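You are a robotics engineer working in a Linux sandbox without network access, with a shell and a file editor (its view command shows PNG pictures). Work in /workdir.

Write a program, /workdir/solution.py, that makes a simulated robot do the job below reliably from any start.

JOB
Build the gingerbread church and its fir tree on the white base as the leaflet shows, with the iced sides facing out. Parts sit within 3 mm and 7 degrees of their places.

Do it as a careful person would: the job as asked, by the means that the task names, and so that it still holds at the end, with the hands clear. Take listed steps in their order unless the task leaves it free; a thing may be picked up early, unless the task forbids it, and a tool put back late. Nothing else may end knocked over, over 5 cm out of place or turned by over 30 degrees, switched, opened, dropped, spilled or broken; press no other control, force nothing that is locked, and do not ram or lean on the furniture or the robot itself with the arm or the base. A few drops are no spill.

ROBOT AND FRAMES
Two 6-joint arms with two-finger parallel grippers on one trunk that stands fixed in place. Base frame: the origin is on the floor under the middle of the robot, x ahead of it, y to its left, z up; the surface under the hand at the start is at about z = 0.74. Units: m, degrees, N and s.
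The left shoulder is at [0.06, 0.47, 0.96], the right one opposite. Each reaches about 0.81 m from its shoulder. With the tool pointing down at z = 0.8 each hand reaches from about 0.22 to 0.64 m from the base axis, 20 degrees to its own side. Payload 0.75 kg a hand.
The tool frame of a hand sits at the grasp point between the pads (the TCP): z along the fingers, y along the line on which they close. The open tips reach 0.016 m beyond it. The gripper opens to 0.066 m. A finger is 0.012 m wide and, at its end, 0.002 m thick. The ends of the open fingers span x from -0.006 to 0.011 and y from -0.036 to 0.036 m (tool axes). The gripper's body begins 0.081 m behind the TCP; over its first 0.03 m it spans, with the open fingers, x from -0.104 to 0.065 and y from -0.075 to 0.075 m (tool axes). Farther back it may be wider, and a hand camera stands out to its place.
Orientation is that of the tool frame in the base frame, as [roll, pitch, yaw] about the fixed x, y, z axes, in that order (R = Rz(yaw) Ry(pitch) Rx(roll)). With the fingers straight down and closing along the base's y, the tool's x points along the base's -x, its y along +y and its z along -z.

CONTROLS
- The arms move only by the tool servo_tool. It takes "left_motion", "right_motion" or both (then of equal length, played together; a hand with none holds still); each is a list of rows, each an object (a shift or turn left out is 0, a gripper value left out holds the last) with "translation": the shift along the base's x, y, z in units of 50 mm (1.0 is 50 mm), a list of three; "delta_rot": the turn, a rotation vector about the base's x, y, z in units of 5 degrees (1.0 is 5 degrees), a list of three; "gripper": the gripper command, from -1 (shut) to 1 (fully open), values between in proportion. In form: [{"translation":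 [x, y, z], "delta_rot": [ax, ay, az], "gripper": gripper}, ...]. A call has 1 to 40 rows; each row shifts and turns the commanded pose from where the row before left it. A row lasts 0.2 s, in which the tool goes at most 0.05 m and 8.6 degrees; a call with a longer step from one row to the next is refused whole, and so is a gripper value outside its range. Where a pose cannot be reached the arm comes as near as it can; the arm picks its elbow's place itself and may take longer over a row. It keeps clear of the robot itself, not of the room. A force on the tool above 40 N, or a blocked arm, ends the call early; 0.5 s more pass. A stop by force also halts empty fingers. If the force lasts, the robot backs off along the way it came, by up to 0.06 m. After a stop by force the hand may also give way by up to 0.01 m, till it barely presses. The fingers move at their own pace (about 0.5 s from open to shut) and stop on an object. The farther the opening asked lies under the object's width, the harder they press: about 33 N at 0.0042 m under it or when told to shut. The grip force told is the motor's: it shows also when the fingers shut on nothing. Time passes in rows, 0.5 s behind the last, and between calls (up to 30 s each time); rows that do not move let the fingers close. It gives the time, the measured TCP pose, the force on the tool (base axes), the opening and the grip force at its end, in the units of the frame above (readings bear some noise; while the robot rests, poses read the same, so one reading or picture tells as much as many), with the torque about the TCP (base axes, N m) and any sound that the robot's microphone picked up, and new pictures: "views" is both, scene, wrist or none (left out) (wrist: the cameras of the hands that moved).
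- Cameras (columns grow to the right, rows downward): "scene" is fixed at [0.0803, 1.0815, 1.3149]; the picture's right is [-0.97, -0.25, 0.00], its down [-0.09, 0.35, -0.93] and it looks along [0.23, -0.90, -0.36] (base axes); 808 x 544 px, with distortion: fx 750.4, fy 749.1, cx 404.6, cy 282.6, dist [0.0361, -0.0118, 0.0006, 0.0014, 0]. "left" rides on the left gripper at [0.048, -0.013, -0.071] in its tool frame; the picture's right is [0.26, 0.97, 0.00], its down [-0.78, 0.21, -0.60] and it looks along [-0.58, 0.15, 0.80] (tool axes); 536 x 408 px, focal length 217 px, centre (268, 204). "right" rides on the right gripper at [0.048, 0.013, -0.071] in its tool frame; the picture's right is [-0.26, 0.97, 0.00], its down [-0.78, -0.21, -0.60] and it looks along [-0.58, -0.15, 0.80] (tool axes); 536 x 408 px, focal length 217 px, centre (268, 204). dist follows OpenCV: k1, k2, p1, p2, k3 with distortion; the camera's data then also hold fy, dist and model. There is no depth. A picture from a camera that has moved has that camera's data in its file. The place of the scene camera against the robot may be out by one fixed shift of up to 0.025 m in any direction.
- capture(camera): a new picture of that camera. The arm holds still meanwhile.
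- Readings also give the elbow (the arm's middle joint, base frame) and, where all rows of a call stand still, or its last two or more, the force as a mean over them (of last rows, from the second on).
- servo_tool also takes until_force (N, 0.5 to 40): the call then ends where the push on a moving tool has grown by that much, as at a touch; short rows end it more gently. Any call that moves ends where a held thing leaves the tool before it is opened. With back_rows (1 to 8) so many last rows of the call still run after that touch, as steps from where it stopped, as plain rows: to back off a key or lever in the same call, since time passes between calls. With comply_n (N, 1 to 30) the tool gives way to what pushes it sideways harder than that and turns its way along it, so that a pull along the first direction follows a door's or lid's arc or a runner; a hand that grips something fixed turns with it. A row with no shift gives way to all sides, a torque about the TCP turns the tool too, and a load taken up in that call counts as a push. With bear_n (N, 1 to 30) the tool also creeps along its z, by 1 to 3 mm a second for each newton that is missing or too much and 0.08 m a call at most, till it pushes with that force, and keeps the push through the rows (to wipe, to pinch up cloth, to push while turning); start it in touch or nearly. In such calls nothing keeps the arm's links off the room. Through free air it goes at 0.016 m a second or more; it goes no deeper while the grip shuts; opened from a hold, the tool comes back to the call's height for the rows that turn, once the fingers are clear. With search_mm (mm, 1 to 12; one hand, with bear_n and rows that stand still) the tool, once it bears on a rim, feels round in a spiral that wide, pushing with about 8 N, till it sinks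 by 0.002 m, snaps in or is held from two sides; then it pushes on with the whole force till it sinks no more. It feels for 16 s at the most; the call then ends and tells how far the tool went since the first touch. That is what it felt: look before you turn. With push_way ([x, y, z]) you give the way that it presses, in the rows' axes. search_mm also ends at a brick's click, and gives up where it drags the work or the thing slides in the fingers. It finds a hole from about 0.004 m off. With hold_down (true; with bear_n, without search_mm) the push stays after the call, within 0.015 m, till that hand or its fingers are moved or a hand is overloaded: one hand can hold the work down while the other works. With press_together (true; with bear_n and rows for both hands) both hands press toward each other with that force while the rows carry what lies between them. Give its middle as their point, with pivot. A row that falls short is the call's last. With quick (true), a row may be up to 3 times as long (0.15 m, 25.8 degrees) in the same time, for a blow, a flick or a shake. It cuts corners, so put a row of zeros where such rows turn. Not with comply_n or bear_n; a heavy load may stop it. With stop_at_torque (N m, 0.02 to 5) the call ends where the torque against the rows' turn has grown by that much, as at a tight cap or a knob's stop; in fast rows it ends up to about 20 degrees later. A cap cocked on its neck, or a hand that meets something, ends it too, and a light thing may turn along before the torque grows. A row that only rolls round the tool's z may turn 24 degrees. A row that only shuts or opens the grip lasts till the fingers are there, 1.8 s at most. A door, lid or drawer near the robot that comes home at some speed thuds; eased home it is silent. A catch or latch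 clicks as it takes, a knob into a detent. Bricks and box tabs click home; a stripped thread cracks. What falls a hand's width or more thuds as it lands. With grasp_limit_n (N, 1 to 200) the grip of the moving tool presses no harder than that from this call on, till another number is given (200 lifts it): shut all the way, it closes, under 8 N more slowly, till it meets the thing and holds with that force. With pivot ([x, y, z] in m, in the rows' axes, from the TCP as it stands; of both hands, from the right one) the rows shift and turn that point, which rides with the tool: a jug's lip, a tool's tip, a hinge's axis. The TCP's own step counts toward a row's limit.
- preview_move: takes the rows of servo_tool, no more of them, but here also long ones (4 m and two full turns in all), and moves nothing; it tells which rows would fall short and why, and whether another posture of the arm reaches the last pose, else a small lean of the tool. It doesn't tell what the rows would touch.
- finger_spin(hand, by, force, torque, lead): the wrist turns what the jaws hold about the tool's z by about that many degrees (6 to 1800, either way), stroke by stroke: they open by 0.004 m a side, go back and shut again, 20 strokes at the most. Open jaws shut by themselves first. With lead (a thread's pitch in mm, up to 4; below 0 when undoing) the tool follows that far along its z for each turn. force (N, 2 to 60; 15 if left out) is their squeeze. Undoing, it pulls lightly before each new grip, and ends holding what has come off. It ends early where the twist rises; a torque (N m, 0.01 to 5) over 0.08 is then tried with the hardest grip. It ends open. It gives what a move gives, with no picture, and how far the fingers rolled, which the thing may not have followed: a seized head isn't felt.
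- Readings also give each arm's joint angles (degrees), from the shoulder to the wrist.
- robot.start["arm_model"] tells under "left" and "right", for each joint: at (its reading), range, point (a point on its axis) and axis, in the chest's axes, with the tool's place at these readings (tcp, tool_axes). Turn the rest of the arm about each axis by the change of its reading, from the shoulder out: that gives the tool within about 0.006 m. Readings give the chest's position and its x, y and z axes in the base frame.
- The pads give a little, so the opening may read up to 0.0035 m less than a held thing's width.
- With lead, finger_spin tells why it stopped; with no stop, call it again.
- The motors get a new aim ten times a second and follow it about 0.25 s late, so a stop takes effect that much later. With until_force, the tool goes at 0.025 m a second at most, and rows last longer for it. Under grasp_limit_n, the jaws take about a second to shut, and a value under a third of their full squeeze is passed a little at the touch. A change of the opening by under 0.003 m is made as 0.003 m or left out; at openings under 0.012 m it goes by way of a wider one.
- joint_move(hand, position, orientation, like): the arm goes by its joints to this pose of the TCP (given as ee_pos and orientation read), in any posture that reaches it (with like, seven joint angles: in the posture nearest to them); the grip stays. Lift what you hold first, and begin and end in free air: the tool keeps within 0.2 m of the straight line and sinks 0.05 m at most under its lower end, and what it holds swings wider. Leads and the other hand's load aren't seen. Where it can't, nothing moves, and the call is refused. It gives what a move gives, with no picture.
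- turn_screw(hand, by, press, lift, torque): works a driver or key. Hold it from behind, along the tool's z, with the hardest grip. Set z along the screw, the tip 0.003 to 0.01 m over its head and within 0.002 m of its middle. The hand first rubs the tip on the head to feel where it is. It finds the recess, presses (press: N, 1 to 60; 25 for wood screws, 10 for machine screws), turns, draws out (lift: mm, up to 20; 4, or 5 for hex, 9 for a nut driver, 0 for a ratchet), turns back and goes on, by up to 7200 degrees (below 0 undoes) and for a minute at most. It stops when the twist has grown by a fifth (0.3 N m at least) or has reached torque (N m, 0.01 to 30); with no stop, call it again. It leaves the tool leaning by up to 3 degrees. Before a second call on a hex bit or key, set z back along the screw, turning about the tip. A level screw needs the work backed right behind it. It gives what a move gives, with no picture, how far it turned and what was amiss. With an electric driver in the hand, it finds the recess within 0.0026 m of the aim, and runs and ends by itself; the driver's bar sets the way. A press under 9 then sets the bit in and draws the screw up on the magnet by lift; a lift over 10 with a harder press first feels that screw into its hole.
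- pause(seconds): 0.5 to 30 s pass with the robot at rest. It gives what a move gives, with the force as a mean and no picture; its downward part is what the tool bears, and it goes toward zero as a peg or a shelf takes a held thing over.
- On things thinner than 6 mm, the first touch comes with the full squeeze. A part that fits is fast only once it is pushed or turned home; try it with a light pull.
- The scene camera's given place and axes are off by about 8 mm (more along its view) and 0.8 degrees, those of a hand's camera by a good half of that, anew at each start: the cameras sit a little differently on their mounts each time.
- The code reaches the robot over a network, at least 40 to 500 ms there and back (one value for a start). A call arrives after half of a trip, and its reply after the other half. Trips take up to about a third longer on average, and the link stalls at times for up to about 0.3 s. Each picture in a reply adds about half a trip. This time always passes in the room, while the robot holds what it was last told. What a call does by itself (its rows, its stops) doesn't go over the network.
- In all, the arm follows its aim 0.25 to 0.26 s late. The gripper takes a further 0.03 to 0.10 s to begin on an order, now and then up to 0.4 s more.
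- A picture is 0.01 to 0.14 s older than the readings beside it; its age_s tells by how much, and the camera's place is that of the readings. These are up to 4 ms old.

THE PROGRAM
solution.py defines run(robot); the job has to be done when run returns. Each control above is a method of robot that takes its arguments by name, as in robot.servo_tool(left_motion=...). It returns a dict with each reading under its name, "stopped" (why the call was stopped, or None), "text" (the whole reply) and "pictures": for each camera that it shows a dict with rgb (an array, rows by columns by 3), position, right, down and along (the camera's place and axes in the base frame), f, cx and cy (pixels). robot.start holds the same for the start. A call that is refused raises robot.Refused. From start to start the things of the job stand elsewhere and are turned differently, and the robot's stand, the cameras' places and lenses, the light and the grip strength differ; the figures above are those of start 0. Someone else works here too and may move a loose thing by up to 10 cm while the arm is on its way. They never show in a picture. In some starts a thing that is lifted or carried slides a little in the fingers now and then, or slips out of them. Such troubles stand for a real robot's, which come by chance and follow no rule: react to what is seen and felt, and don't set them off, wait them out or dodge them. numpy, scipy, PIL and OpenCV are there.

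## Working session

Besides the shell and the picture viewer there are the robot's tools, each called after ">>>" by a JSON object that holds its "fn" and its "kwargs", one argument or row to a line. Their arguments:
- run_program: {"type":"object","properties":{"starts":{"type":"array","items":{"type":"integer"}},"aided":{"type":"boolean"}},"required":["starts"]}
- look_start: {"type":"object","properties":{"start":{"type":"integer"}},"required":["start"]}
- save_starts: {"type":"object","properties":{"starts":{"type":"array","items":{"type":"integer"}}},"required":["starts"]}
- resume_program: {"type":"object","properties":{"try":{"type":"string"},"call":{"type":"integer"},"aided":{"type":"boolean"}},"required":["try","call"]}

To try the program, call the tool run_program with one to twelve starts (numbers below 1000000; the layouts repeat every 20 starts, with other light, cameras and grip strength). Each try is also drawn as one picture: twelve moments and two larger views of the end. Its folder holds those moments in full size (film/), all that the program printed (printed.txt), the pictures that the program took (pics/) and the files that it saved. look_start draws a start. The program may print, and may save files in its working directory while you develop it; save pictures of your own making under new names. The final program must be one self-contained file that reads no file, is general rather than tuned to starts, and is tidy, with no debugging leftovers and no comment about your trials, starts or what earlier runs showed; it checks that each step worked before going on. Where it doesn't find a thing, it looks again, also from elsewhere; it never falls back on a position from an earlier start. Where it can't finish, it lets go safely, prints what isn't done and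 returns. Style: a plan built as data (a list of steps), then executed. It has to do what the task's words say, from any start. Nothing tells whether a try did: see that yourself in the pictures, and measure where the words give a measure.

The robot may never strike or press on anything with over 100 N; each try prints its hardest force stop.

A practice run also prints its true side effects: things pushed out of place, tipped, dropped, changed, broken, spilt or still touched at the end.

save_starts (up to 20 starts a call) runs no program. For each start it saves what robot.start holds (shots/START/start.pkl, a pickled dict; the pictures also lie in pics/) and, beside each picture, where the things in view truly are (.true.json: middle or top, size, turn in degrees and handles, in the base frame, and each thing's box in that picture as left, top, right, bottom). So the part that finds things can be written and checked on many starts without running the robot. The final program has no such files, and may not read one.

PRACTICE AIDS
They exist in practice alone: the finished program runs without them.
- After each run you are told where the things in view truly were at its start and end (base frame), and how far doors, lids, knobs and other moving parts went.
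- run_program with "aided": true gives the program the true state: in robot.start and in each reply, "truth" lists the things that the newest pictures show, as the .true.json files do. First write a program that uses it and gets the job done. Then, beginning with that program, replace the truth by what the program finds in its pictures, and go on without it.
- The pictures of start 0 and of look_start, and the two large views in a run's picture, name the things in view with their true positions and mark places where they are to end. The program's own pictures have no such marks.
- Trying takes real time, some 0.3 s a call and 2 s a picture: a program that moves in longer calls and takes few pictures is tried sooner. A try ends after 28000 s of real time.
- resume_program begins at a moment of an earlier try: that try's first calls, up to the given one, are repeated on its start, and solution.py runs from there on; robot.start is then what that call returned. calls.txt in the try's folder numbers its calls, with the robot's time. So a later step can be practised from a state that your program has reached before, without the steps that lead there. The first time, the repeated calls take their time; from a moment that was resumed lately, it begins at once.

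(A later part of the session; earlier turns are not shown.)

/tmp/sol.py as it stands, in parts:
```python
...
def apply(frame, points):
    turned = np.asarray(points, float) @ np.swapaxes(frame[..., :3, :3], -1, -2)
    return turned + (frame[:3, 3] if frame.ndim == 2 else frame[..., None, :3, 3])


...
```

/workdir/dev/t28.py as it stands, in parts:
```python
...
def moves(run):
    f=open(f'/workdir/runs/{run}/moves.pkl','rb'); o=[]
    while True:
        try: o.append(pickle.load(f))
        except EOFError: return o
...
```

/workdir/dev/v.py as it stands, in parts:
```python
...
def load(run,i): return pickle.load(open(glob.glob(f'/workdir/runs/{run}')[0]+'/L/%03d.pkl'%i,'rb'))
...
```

```bash
cd /workdir && awk '$1>=195 && $1<=219' runs/019_start22/out.txt | grep -E '^[0-9]' | cut -c1-200 | head -60; cat dev/v.py dev/z.py dev/ev.py
```

```text
195 #85 r t565/1193 roof 3436 0.69 29510 0.98 | 0.78 0.69 0.69
195 PLACED roof [-0.25 -0.46 0.01 | 0.71 0.21 -0.44] 0.64 0.86
195 STEP 9 roof
195 transfer 0.5 roof left [ 0.  0. 18.] t10
196 #86 l t572/1201 roof 3665 0.92 28484 0.99 | 0.77
197 #87 l t574/1206 roof 4229 0.80 41681 0.99 | 0.33 0.27 0.24 0.80 0.81
197 grasp [0.10 -2.20 1.83 | -0.29 0.05 0.01]
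200 shut 3.00 19.20 12.40
201 #88 l t582/1218 roof 3726 0.80 38464 0.97 | 0.76 0.66 0.80 TAKEN [0.16 -0.20 -0.47 | 0.01 -0.08 0.06]
203 STOP True stopped in row 5 (left hand): the held thing left the tool; the commanded pose is now the measured one time: 590.5
203 TROUBLE the roof slipped out of the fingers
205 #89 l t594/1236 roof 3442 0.01 40533 0.40 | 0.37 0.34 0.30
206 #90 l t598/1241 wide tower wall 1589 0.95 10304 0.98 | 0.85
207 #91 l t600/1244 wide tower wall 822 0.99 5597 0.97 | 0.87
207 seen roof [299.1 123.2 839.7] -2207 0.01 -2215 0.01
207 seen roof [296.4 137.5 749. ] 2239 0.92 2237 0.92
207 transfer 0.5 roof left [ 0.  0. 18.] t10
208 #92 l t611/1259 roof 3478 0.93 26916 1.00 | 0.79
209 #93 l t614/1263 roof 4010 0.73 41264 0.99 | 0.74 0.73 0.76
209 grasp [1.02 -1.67 2.60 | -0.12 -0.10 0.09]
211 shut 3.00 19.00 9.00
212 #94 l t620/1273 roof 3605 0.72 38997 0.98 | 0.69 0.50 0.72 TAKEN [0.31 -0.16 -0.64 | -0.06 0.09 0.03]
213 #95 l t630/1290 roof 3192 0.81 36426 0.99 | 0.80 0.06 0.81 TAKEN [1.02 0.01 4.88 | 1.01 -0.17 0.75] 0.80 0.80
216 #96 r t639/1306 roof 1309 0.79 6837 0.96 | 0.84 0.79 0.78
217 #97 l t642/1312 roof 3157 0.80 36360 0.99 | 0.85 0.68 0.80 TAKEN [0.03 -0.09 -0.41 | -0.12 -0.13 0.06]
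217 above [-0.07 1.58 1.60 | -0.29 -0.44 0.29]
217 line [-0.07 0.38 0.10 | -0.29 -0.44 0.29]
219 #98 l t647/1318 roof 3006 0.94 24560 1.00 | 0.92
219 PLACED roof [0.03 0.44 -0.11 | -0.69 -0.32 -0.33] 0.60 0.83
219 STEP 10 peppermint stick
219 transfer 1.7 peppermint stick right [0. 0. 3.] t20
"""v.py RUN [-3] ids: overlays of logged looks"""
from harness import *
def load(run,i): return pickle.load(open(glob.glob(f'/workdir/runs/{run}')[0]+'/L/%03d.pkl'%i,'rb'))
class T:
    def __init__(s,sh,p): s.shape,s.pose=sh,p
if __name__=='__main__':
    a=sys.argv[2:]; three='-3' in a; ims=[]; run=sys.argv[1]
    for i in a:
        if i=='-3': continue
        if '_' in i: run=i; continue
        r=load(run,int(i)); v=r['view']; B=[(s.mesh,p) for s,p in r['things']]
        if three:
            d=Drawing(v.lens,r['cam'],B,3); m=Matches(v.rgb,v.hidden,v.lens,r['cam'],B,2,1,3,6000)
            im=v.rgb.copy(); good=(m.score>.62)&(np.abs(m.miss)<.6); p=np.rint(m.seen).astype(int); im[p[:,1],p[:,0]]=np.where(good[:,None],[0,255,0],np.where((m.score>.62)[:,None],[255,255,0],[255,0,255]))
            ims+=[v.rgb,d.rgb.astype(np.uint8),im]
        else: ims.append(overlay(v,r['cam'],[T(*t) for t in r['things']]))
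    mont(ims,cols=3)
"""z.py RUN id name ...: zoomed 3-panel"""
from v import *
ims=[]
for run,i,name in zip(*[iter(sys.argv[1:])]*3):
    r=load(run,int(i)); v=r['view']; B=[(s.mesh,p) for s,p in r['things']]; k=[i for i,(s,p) in enumerate(r['things']) if name in s.name]
    d=Drawing(v.lens,r['cam'],B,3); m=Matches(v.rgb,v.hidden,v.lens,r['cam'],B,2,1,3,6000)
    k=max(k,key=lambda j:((d.owner==j)&~v.hidden).sum()); ys,xs=np.nonzero((d.owner==k)&~v.hidden); c=np.array([xs.min()+xs.max(),ys.min()+ys.max()])/2; h=max(np.ptp(xs),np.ptp(ys))/2+12; z=220/h
    M=np.array([[z,0,220-z*c[0]],[0,z,220-z*c[1]]]); W=lambda a:cv2.warpAffine(a,M,(440,440),flags=cv2.INTER_CUBIC)
    im=v.rgb.copy(); im[v.hidden]//=3; im=W(im); good=(m.score>.62)&(np.abs(m.miss)<.6)
    for p,g,s in zip(m.seen*z+M[:,2],good,m.score): cv2.circle(im,tuple(np.rint(p).astype(int).tolist()),1,(0,255,0) if g else (255,255,0) if s>.62 else (255,0,255),-1)
    ims+=[W(v.rgb),W(d.rgb.astype(np.uint8)),im]
mont(ims,cols=3)
"""ev.py RUN name [first last]: estimate minus truth, against the base, per look"""
from v import *
def centre(sh):
    t=sh.mesh.tails; c=(t.min(0)+t.max(0))/2
    if sh.stand: c[1]=0
    return c
def errs(run,i,name):
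    r=load(run,i); s=int(glob.glob(f'/workdir/runs/{run}')[0].split('start')[-1]); o=OFF[s%20]; Bt=at(460+o[0],-50+o[1],750,-90)
    B=[p for sh,p in r['things'] if sh is BASE][0]; out=[]
    for t in r['truth'] or []:
        if name not in t['name']: continue
        c=apply(inv(Bt),np.array(t['centre'])*1000)
        e=min([apply(inv(B)@p,centre(sh))-c for sh,p in r['things'] if sh.name in t['name']],key=norm)
        out.append((c,e,t.get('yaw'),t.get('tilt')))
    return r,out
if __name__=='__main__':
    run,name=sys.argv[1:3]
    for i in range(int(sys.argv[3]),int(sys.argv[4])+1):
        r,out=errs(run,i,name); print(i,r['hand'][0],*['| true %s err %s yaw %s tilt %s'%(np.round(c,1),np.round(e,1),y,t) for c,e,y,t in out])
```

```bash
cd /workdir && sed -n 347,356p runs/019_start32/calls.txt | cut -c1-260; cd dev; python - <<'EOF'
from v import *
for i in range(144,174):
    r=load('019_start32',i)
    print(i,[ (t['centre'],t.get('yaw'),t.get('tilt')) for t in r['truth'] or [] if 'fir tree top' in t['name']], [np.round(apply(p,s.middle),1) for s,p in r['things'] if s is TREE_TOP])
EOF
python v.py 019_start32 145 146 147 149 150 151
```

```text
347 869.9 s servo_tool
348 871.7 s servo_tool
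349 872.5 s servo_tool
350 873.3 s servo_tool
351 874.9 s servo_tool
352 876.9 s servo_tool
353 883.8 s servo_tool
354 886.5 s servo_tool
355 888.5 s servo_tool
356 895.2 s servo_tool
144 [([0.315, 0.46, 0.787], -90.0, 0)] [array([309. , 462.7, 785.8])]
145 [([0.315, 0.46, 0.787], -90.0, 0)] [array([308.7, 462.7, 786. ])]
146 [([0.316, 0.456, 0.813], -91.0, 2)] [array([308.7, 462.7, 786. ])]
147 [([0.28, 0.459, 0.761], -90.0, 102)] [array([308.7, 462.6, 786. ])]
148 [([0.28, 0.459, 0.761], -90.0, 102)] []
149 [([0.28, 0.459, 0.761], -90.0, 102)] []
150 [([0.28, 0.459, 0.761], -90.0, 102)] [array([274.1, 461.8, 758.8])]
151 [([0.28, 0.459, 0.761], -90.0, 102)] [array([274.1, 461.8, 758.9])]
152 [([0.281, 0.459, 0.79], -90.0, 102)] [array([275.4, 462. , 787.5])]
153 [([0.294, -0.058, 0.974], -4.0, 57)] [array([291.3, -56.6, 973.5])]
154 [([0.295, -0.059, 0.974], -4.0, 57)] [array([293.8, -58.3, 976.7])]
155 [([0.295, -0.059, 0.974], -4.0, 57)] [array([294.1, -58.9, 976.6])]
156 [([0.226, 0.067, 0.982], 50.0, 39)] [array([223.3,  69.6, 982.3])]
157 [([0.226, 0.067, 0.98], 50.0, 39)] [array([222.9,  69.2, 980.4])]
158 [([0.226, 0.067, 0.98], 50.0, 39)] [array([223.3,  68.5, 978.9])]
159 [([0.231, 0.061, 0.971], 50.0, 40)] [array([228.6,  62.9, 971.5])]
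160 [([0.232, 0.06, 0.972], 50.0, 40)] [array([229.3,  61.8, 972.1])]
161 [([0.232, 0.06, 0.972], 50.0, 40)] [array([229.4,  61.6, 972.1])]
162 [([0.219, 0.07, 0.99], 50.0, 40)] [array([222.6,  74.3, 986.5])]
163 [([0.219, 0.071, 0.992], 49.0, 40)] [array([215.5,  56.9, 980. ])]
164 [([0.219, 0.071, 0.993], 49.0, 40)] [array([217. ,  70.1, 989.7])]
165 [([0.23, 0.066, 0.975], 49.0, 40)] [array([226.6,  63.9, 972.8])]
166 [([0.231, 0.065, 0.975], 49.0, 40)] [array([227.8,  63.2, 973.5])]
167 [([0.232, 0.065, 0.975], 49.0, 40)] [array([228. ,  63.2, 973.6])]
168 [([0.221, 0.074, 0.99], 46.0, 40)] [array([229.4,  68.5, 974.3])]
169 [([0.221, 0.074, 0.993], 46.0, 40)] [array([215.6,  59.4, 983.1])]
170 [([0.221, 0.074, 0.995], 46.0, 39)] [array([218.8,  69.7, 988.3])]
171 [([0.229, 0.091, 1.001], 84.0, 58)] [array([219.3,  69.9, 988.6])]
172 [([0.23, 0.091, 1.007], 82.0, 51)] [array([220.4,  68.7, 999. ])]
173 [([0.23, 0.142, 1.005], 83.0, 68)] [array([184.9, -23.5, 979.7])]
```

View /tmp/m.png

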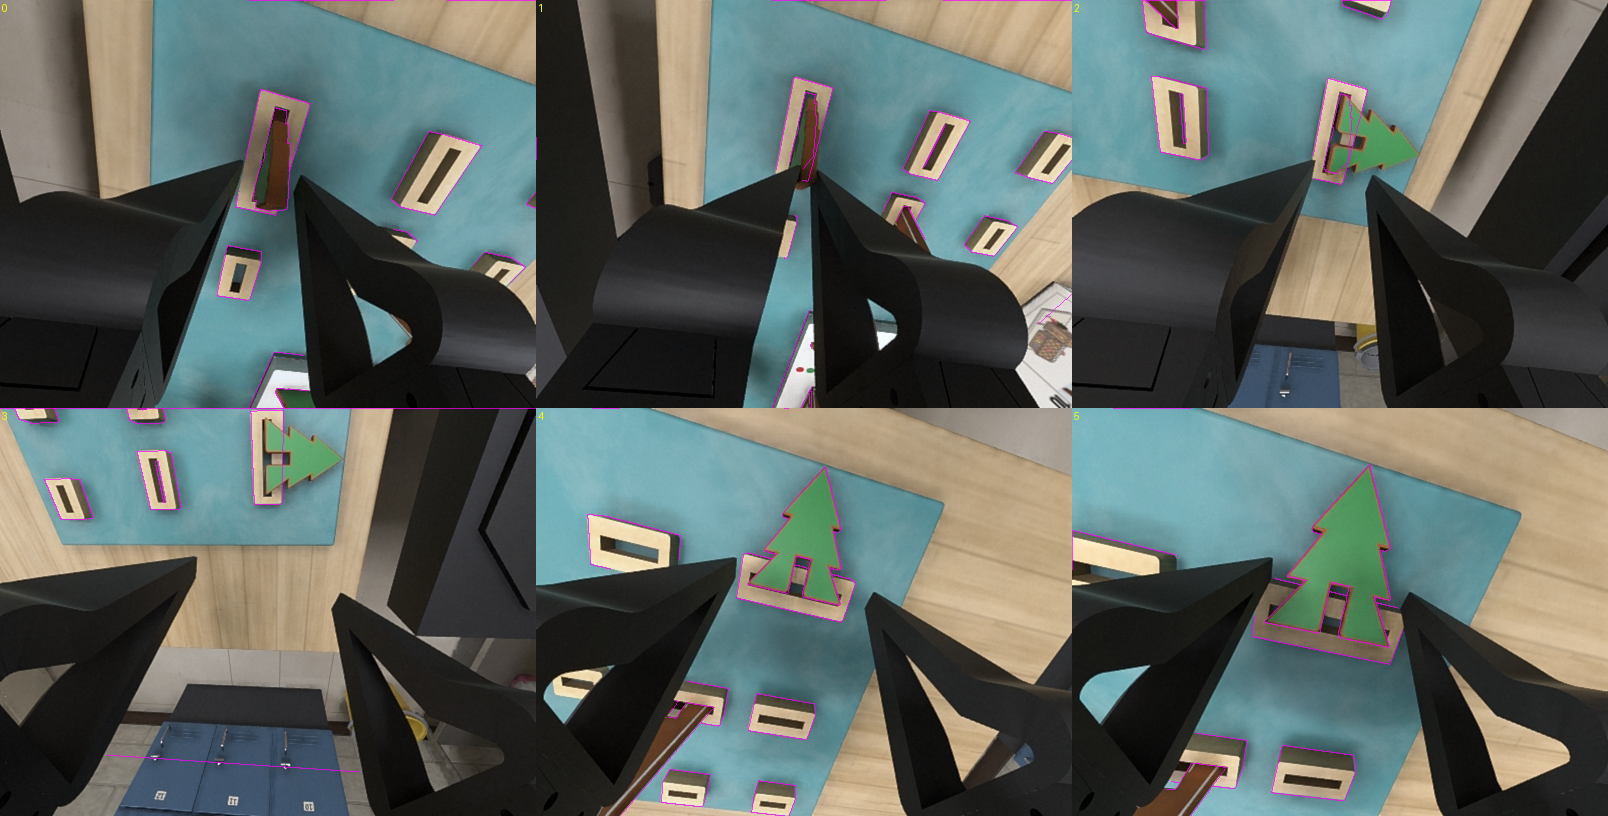

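```bash
cd /workdir && for d in runs/01[5-9]_*; do echo -n "$d: "; grep -h " shut " $d/out.txt | awk '{printf "%s/%s/%s ", $3,$4,$5}'; echo; done; grep -rl -i "dent" runs/*/ --include=*.txt 2>/dev/null | head; ls runs/019_start32 runs | head -80
```

```text
runs/015_start13: 3.00/6.80/23.30 3.00/6.80/22.50 3.00/6.80/22.90 3.00/6.70/23.80 3.00/6.70/23.10 3.00/6.50/24.40 3.00/6.70/23.60 3.00/6.70/23.60 3.00/6.70/22.50 3.00/6.70/24.40 3.00/6.70/23.20 3.00/19.20/10.90 3.00/18.80/7.90 1.70/9.30/4.60 4.00/56.00/10.80 3.00/7.00/22.10 3.00/7.20/9.70 
runs/015_start20: 3.00/6.70/24.60 3.00/6.70/24.90 3.00/6.70/25.20 3.00/6.70/26.00 3.00/6.70/25.00 3.00/6.50/24.70 3.00/6.70/26.00 3.00/6.50/25.50 3.00/16.80/0.10 3.50/16.80/0.10 4.00/15.80/0.00 4.50/15.80/0.10 3.00/18.90/13.30 1.70/9.50/3.70 2.20/8.40/17.40 3.00/4.20/0.00 3.50/3.60/0.10 4.00/4.60/0.10 4.50/3.40/0.10 3.00/6.50/26.90 3.00/5.30/0.00 3.50/4.40/0.10 4.00/4.80/0.00 4.50/3.60/0.00 
runs/016_start20: 
runs/017_start1: 
runs/017_start12: 
runs/017_start19: 
runs/017_start3: 
runs/018_start1: 3.00/6.80/23.40 3.00/6.70/23.70 3.00/6.70/23.60 3.00/6.80/22.50 3.00/6.70/22.70 3.00/6.70/23.40 3.00/6.70/23.60 3.00/6.70/23.90 3.00/18.70/13.20 3.00/19.10/12.50 3.00/19.10/15.80 1.70/9.40/4.00 2.20/8.50/16.30 4.00/55.60/12.80 4.00/55.60/12.50 3.00/6.70/24.20 3.00/7.00/24.50 1.20/7.70/4.30 3.00/7.40/24.40 
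runs/018_start12: 3.00/7.00/17.30 3.00/6.70/17.60 3.00/7.00/17.50 3.00/7.00/16.20 3.00/7.00/17.90 3.00/6.70/17.30 3.00/7.00/16.90 3.00/7.00/17.20 3.00/7.00/16.50 3.00/7.00/16.70 3.00/7.00/17.10 
runs/019_start22: 3.00/6.70/25.80 3.00/6.70/26.80 3.00/6.50/26.80 3.00/6.70/27.00 3.00/6.50/25.50 3.00/6.50/25.70 3.00/6.70/23.50 3.00/6.50/26.50 3.00/19.00/10.90 3.00/19.50/12.30 3.00/19.20/12.40 3.00/19.00/9.00 1.70/9.50/5.00 4.00/56.00/8.60 4.00/56.00/9.80 3.00/7.00/25.00 3.00/7.00/27.90 1.20/7.50/5.20 3.00/7.50/14.20 
runs/019_start32: 3.00/6.70/24.30 3.00/6.60/25.60 3.00/6.70/25.70 3.00/6.60/27.00 3.00/6.70/24.60 3.00/6.60/25.80 3.00/6.70/24.30 3.00/6.60/26.30 3.00/6.60/25.80 3.00/6.60/25.10 3.00/6.60/25.50 3.00/18.70/11.90 3.00/19.10/12.10 3.00/18.90/9.00 1.70/9.30/4.40 4.00/55.80/11.80 4.00/55.60/12.00 3.00/6.70/24.80 3.00/7.00/27.40 2.50/45.70/6.10 1.20/7.60/2.90 1.20/7.20/1.60 1.38/7.00/2.50 1.20/7.00/2.90 1.20/7.00/2.60 1.20/7.00/3.00 
runs:
002_start3
003_start0
004_start4
005_start1
005_start4
006_start11
006_start4
007_start0
007_start16
008_start0
008_start16
009_start16
009_start8
010_start16
010_start8
011_start16
011_start8
012_start0
012_start13
013_start13
013_start20
014_start13
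014_start20
015_start13
015_start20
016_start20
017_start1
017_start12
017_start19
017_start3
018_start1
018_start12
019_start22
019_start32

runs/019_start32:
L
calls.txt
film
film.png
moves.pkl
out.txt
pics
printed.txt
solution.py
state00.pkl
state01.pkl
state02.pkl
state03.pkl
state04.pkl
state05.pkl
state06.pkl
state07.pkl
state08.pkl
state09.pkl
state10.pkl
state11.pkl
state12.pkl
state13.pkl
state14.pkl
```

```bash
cd /workdir/dev && cat t22.py; cat common.py; cat t44.py; python - <<'EOF'
from harness import *
f=open('/workdir/runs/019_start22/moves.pkl','rb'); R=[]
while True:
    try: R.append(pickle.load(f))
    except EOFError: break
for r in R:
    if 192<=r[0]<=218 and r[2]: print(r[0],r[1],r[2],r[3],np.round((r[5]-r[6])/DEG,2))
EOF
```

```text
from harness import *
from fake import Fake
for s in map(int,sys.argv[1:]):
    f=Fake(s); w=World(); A=[Arm(f,w,h) for h in SIDE]; furnish(w,OFF[s],lidof(s)); A[0].other,A[1].other=A[::-1]; w.mat.extent=np.array([[241,-505],[569,389]])+OFF[s][:2]
    print('==',s,OFF[s][:2]); line=[]
    for st in PLAN:
        an=next(t for t in w.things if t.shape is st.anchor); P=[t for t in w.things if t.shape is st.shape and not t.placed]; t0=time.time()
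        try:
            m=best_transfer(A,P,ways_of(st,an)); p=m.part; line.append('%.1f'%m.cost)
            if m.cost>3: print('  ',fmt(m),'%.1fs'%(time.time()-t0))
        except Trouble as e: p=P[0]; print('  ',e)
        p.put(an,an.pose@st.place,spread(1,1)); p.placed=True
    print(*line)
import sys; sys.path[:0]=['/workdir/src','/workdir/dev']
import os; os.environ['OPENBLAS_NUM_THREADS']='1'
from g_world import *
import pickle,time,json
from mont import mont
np.set_printoptions(precision=2,suppress=True,linewidth=200)
OFF={s:np.array(o+(0,))*50. for s,o in enumerate([(0,0),(-1,2),(0,2),(0,-1),(0,2),(1,1),(0,2),(0,2),(0,0),(0,0),(0,0),(0,2),(0,3),(1,-1),(-1,0),(0,0),(-1,1),(0,2),(-1,1),(1,1)])}
LAY=[(GABLE,530,-270),(GABLE,530,-415),(LONG_WALL,440,-285),(LONG_WALL,440,-425),(NARROW_WALL,530,340),(NARROW_WALL,530,255),(WIDE_WALL,530,165),(WIDE_WALL,425,325),(SPIRE_FOOT,425,170),(SPIRE_TOP,425,245),(TREE_FOOT,315,210),(TREE_TOP,315,310),(ROOF,300,-150),(ROOF,300,40),(STICK,295,-380)]
def lidof(s):
    t=[t for c in ['scene','right'] for t in json.load(open(f'/workdir/shots/{s}/pics/000_{c}.true.json'))['things'] if 'lid' in t['name']][0]
    return at(t['centre'][0]*1000,t['centre'][1]*1000,0,t['yaw'])
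def furnish(w,off,lid):
    flat=spread((1.5,1.5,.1),(.1,.1,1.5))
    w.mat=w.add(MAT,None,at(0,0,750),spread((.01,.01,3),.02))
    w.base=w.add(BASE,w.mat,at(460+off[0],-50+off[1],0,-90),flat)
    for sh,x,y in LAY:
        T=at(x+off[0],y+off[1],0,-90)
        if sh.stand: t=w.add(sh,w.add(sh.stand,w.mat,T,flat),at(0,0,sh.raised),spread((.4,.3,.1),(.7,.1,.5))); t.stand=t.parent
        else: w.add(sh,w.mat,T,flat)
    w.add(LID,w.mat,lid,flat)
def overlay(view,cam,things,k=1,hid=True):
    fa,_,col,own=render(view.lens.scaled(k),cam,[(t.shape.mesh,t.pose) for t in things]); im=cv2.resize(view.rgb,fa.shape[::-1],interpolation=cv2.INTER_CUBIC)
    o=own[fa]; e=(o!=np.roll(o,1,0))|(o!=np.roll(o,1,1))
    if hid: e&=cv2.resize(view.hidden.astype(np.uint8),fa.shape[::-1])==0
    im[e]=(im[e]*.3+np.array([255,0,255])*.7).astype(np.uint8); return im
def e6(v): return '[%s | %s]'%(' '.join('%.2f'%x for x in v[:3]),' '.join('%.2f'%(x/DEG) for x in v[3:]))
"""synthetic slides on logged held looks"""
from v import *
import re
def looks(run):
    step=0; held=None
    for l in open(glob.glob(f'/workdir/runs/{run}')[0]+'/out.txt'):
        if 'STEP' in l: step=int(l.split()[2])
        if (m:=re.search(r'#(\d+) (.) ',l)): yield step,int(m[1])
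def rebuild(run,step,i,lastq):
    arms,_,_=pickle.load(open(glob.glob(f'/workdir/runs/{run}')[0]+'/state%02d.pkl'%step,'rb')); w=arms[0].world; r=load(run,i)
    for t,(s,p) in zip(w.things,r['things']): t.local=p if t.parent is None else inv([q for u,(_,q) in zip(w.things,r['things']) if u is t.parent][0])@p
    for a in arms:
        if a.hand in lastq:
            rr=lastq[a.hand]; a.moved_to(rr['q']); a.opening=rr['opening']; mat=w.things[0]
            for _ in range(2): w.loosen(a.block[:6],.2*DEG); w.pin(a.camera,mat,*[inv(mat.pose)@rr['cam']]*2,spread(.3,.1))
    return arms,w,r
if __name__=='__main__':
  run=sys.argv[1]; R=np.random.default_rng(1); lastq={}; res=[]
  for step,i in looks(run):
    if i<13 or (run=="018_start1" and 78<i<89): continue
    r=load(run,i); lastq[r['hand']]=r; sh,p=r['things'][r['focus']]
    if sh not in GRIPS: continue
    hold=[h for h in lastq if lastq[h]['opening']<GRIPS[sh][0].width and lastq[h]['focus']==r['focus']]
    if not hold or (hold[0]!=r['hand'] and lastq[hold[0]]['n']<r['n']-4): continue
    arms,w,r=rebuild(run,step,i,lastq); a=[x for x in arms if x.hand==r['hand']][0]; h=[x for x in arms if x.hand==hold[0]][0]; part=w.things[r['focus']]
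    if h is not a:
        loc=inv(h.pose)@lastq[h.hand]['things'][r['focus']][1]; h.q=h.joints_for(p@inv(loc))
    h.squeeze=20; part.put(h,p,spread(.4,.5)); part.mesh=squeezed(part,h)
    ang=R.uniform(-1.2,1.2); d=R.uniform(5,15)*np.array([np.sin(ang),0,np.cos(ang)]) * float(sys.argv[2])
    part.local=pose(-d)@part.local; t0=time.time()
    w.explain(r['view'],a,part,play_of(part)); e=misplacement(part,p); res.append(e[0])
    print(i,'own ' if h is a else 'side',part.name,np.round(d),'err %.1f %.1f'%e,'***' if e[0]>3 else '','%.1fs'%(time.time()-t0),*[fmt(x) for x in w.said if not isinstance(x,np.ndarray)])
  print(np.mean(np.array(res)>3))
193 right 1 1.0 [-0.02  0.06 -0.12 -0.06  0.12  0.24]
195 right 3 0.4 [-0.1  -0.13  0.42 -0.04  0.19 -0.21]
196 left 3 1.0 [ 0.12 -0.49  0.1  -0.64  0.12  0.28]
197 left 3 0.4 [ 0.03  0.01  0.27  0.21 -0.04 -0.09]
198 left 1 0.1 [ 0.12  0.2   0.05  0.21  0.07 -0.06]
199 left 1 0.1 [ 0.03  0.08 -0.24 -0.16  0.12  0.44]
201 left 2 0.2 [-0.17 -0.17 -0.04 -0.13 -0.04  0.28]
202 right 1 1.0 [-0.34  0.23  0.42 -0.01 -0.09  0.01]
205 left 3 0.3 [-0.12  0.04 -0.46 -0.02  0.31 -0.17]
206 left 1 1.0 [ 0.01 -0.17 -0.02 -0.04 -0.19  0.19]
207 left 1 1.0 [ 0.23 -0.05 -0.32  0.01  0.31  0.52]
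208 left 1 1.0 [ 0.07 -0.23  0.37 -0.02 -0.76 -0.29]
209 left 3 0.4 [ 0.02  0.05  0.36  0.01 -0.3   0.11]
210 left 1 0.1 [ 0.04  0.05  0.1   0.   -0.01  0.08]
212 left 2 0.2 [-0.13  0.   -0.57  0.21  0.75 -0.16]
213 left 3 1.0 [-0.01  0.04 -0.    0.4  -0.52 -0.42]
214 right 1 1.0 [ 0.07 -0.78  1.86 -0.08 -0.64 -0.63]
215 left 3 0.35 [ 0.24 -0.22  0.3   0.08 -0.17  0.16]
217 left 1 0.3 [-0.18 -0.18  0.43  0.43 -0.38 -0.23]
```

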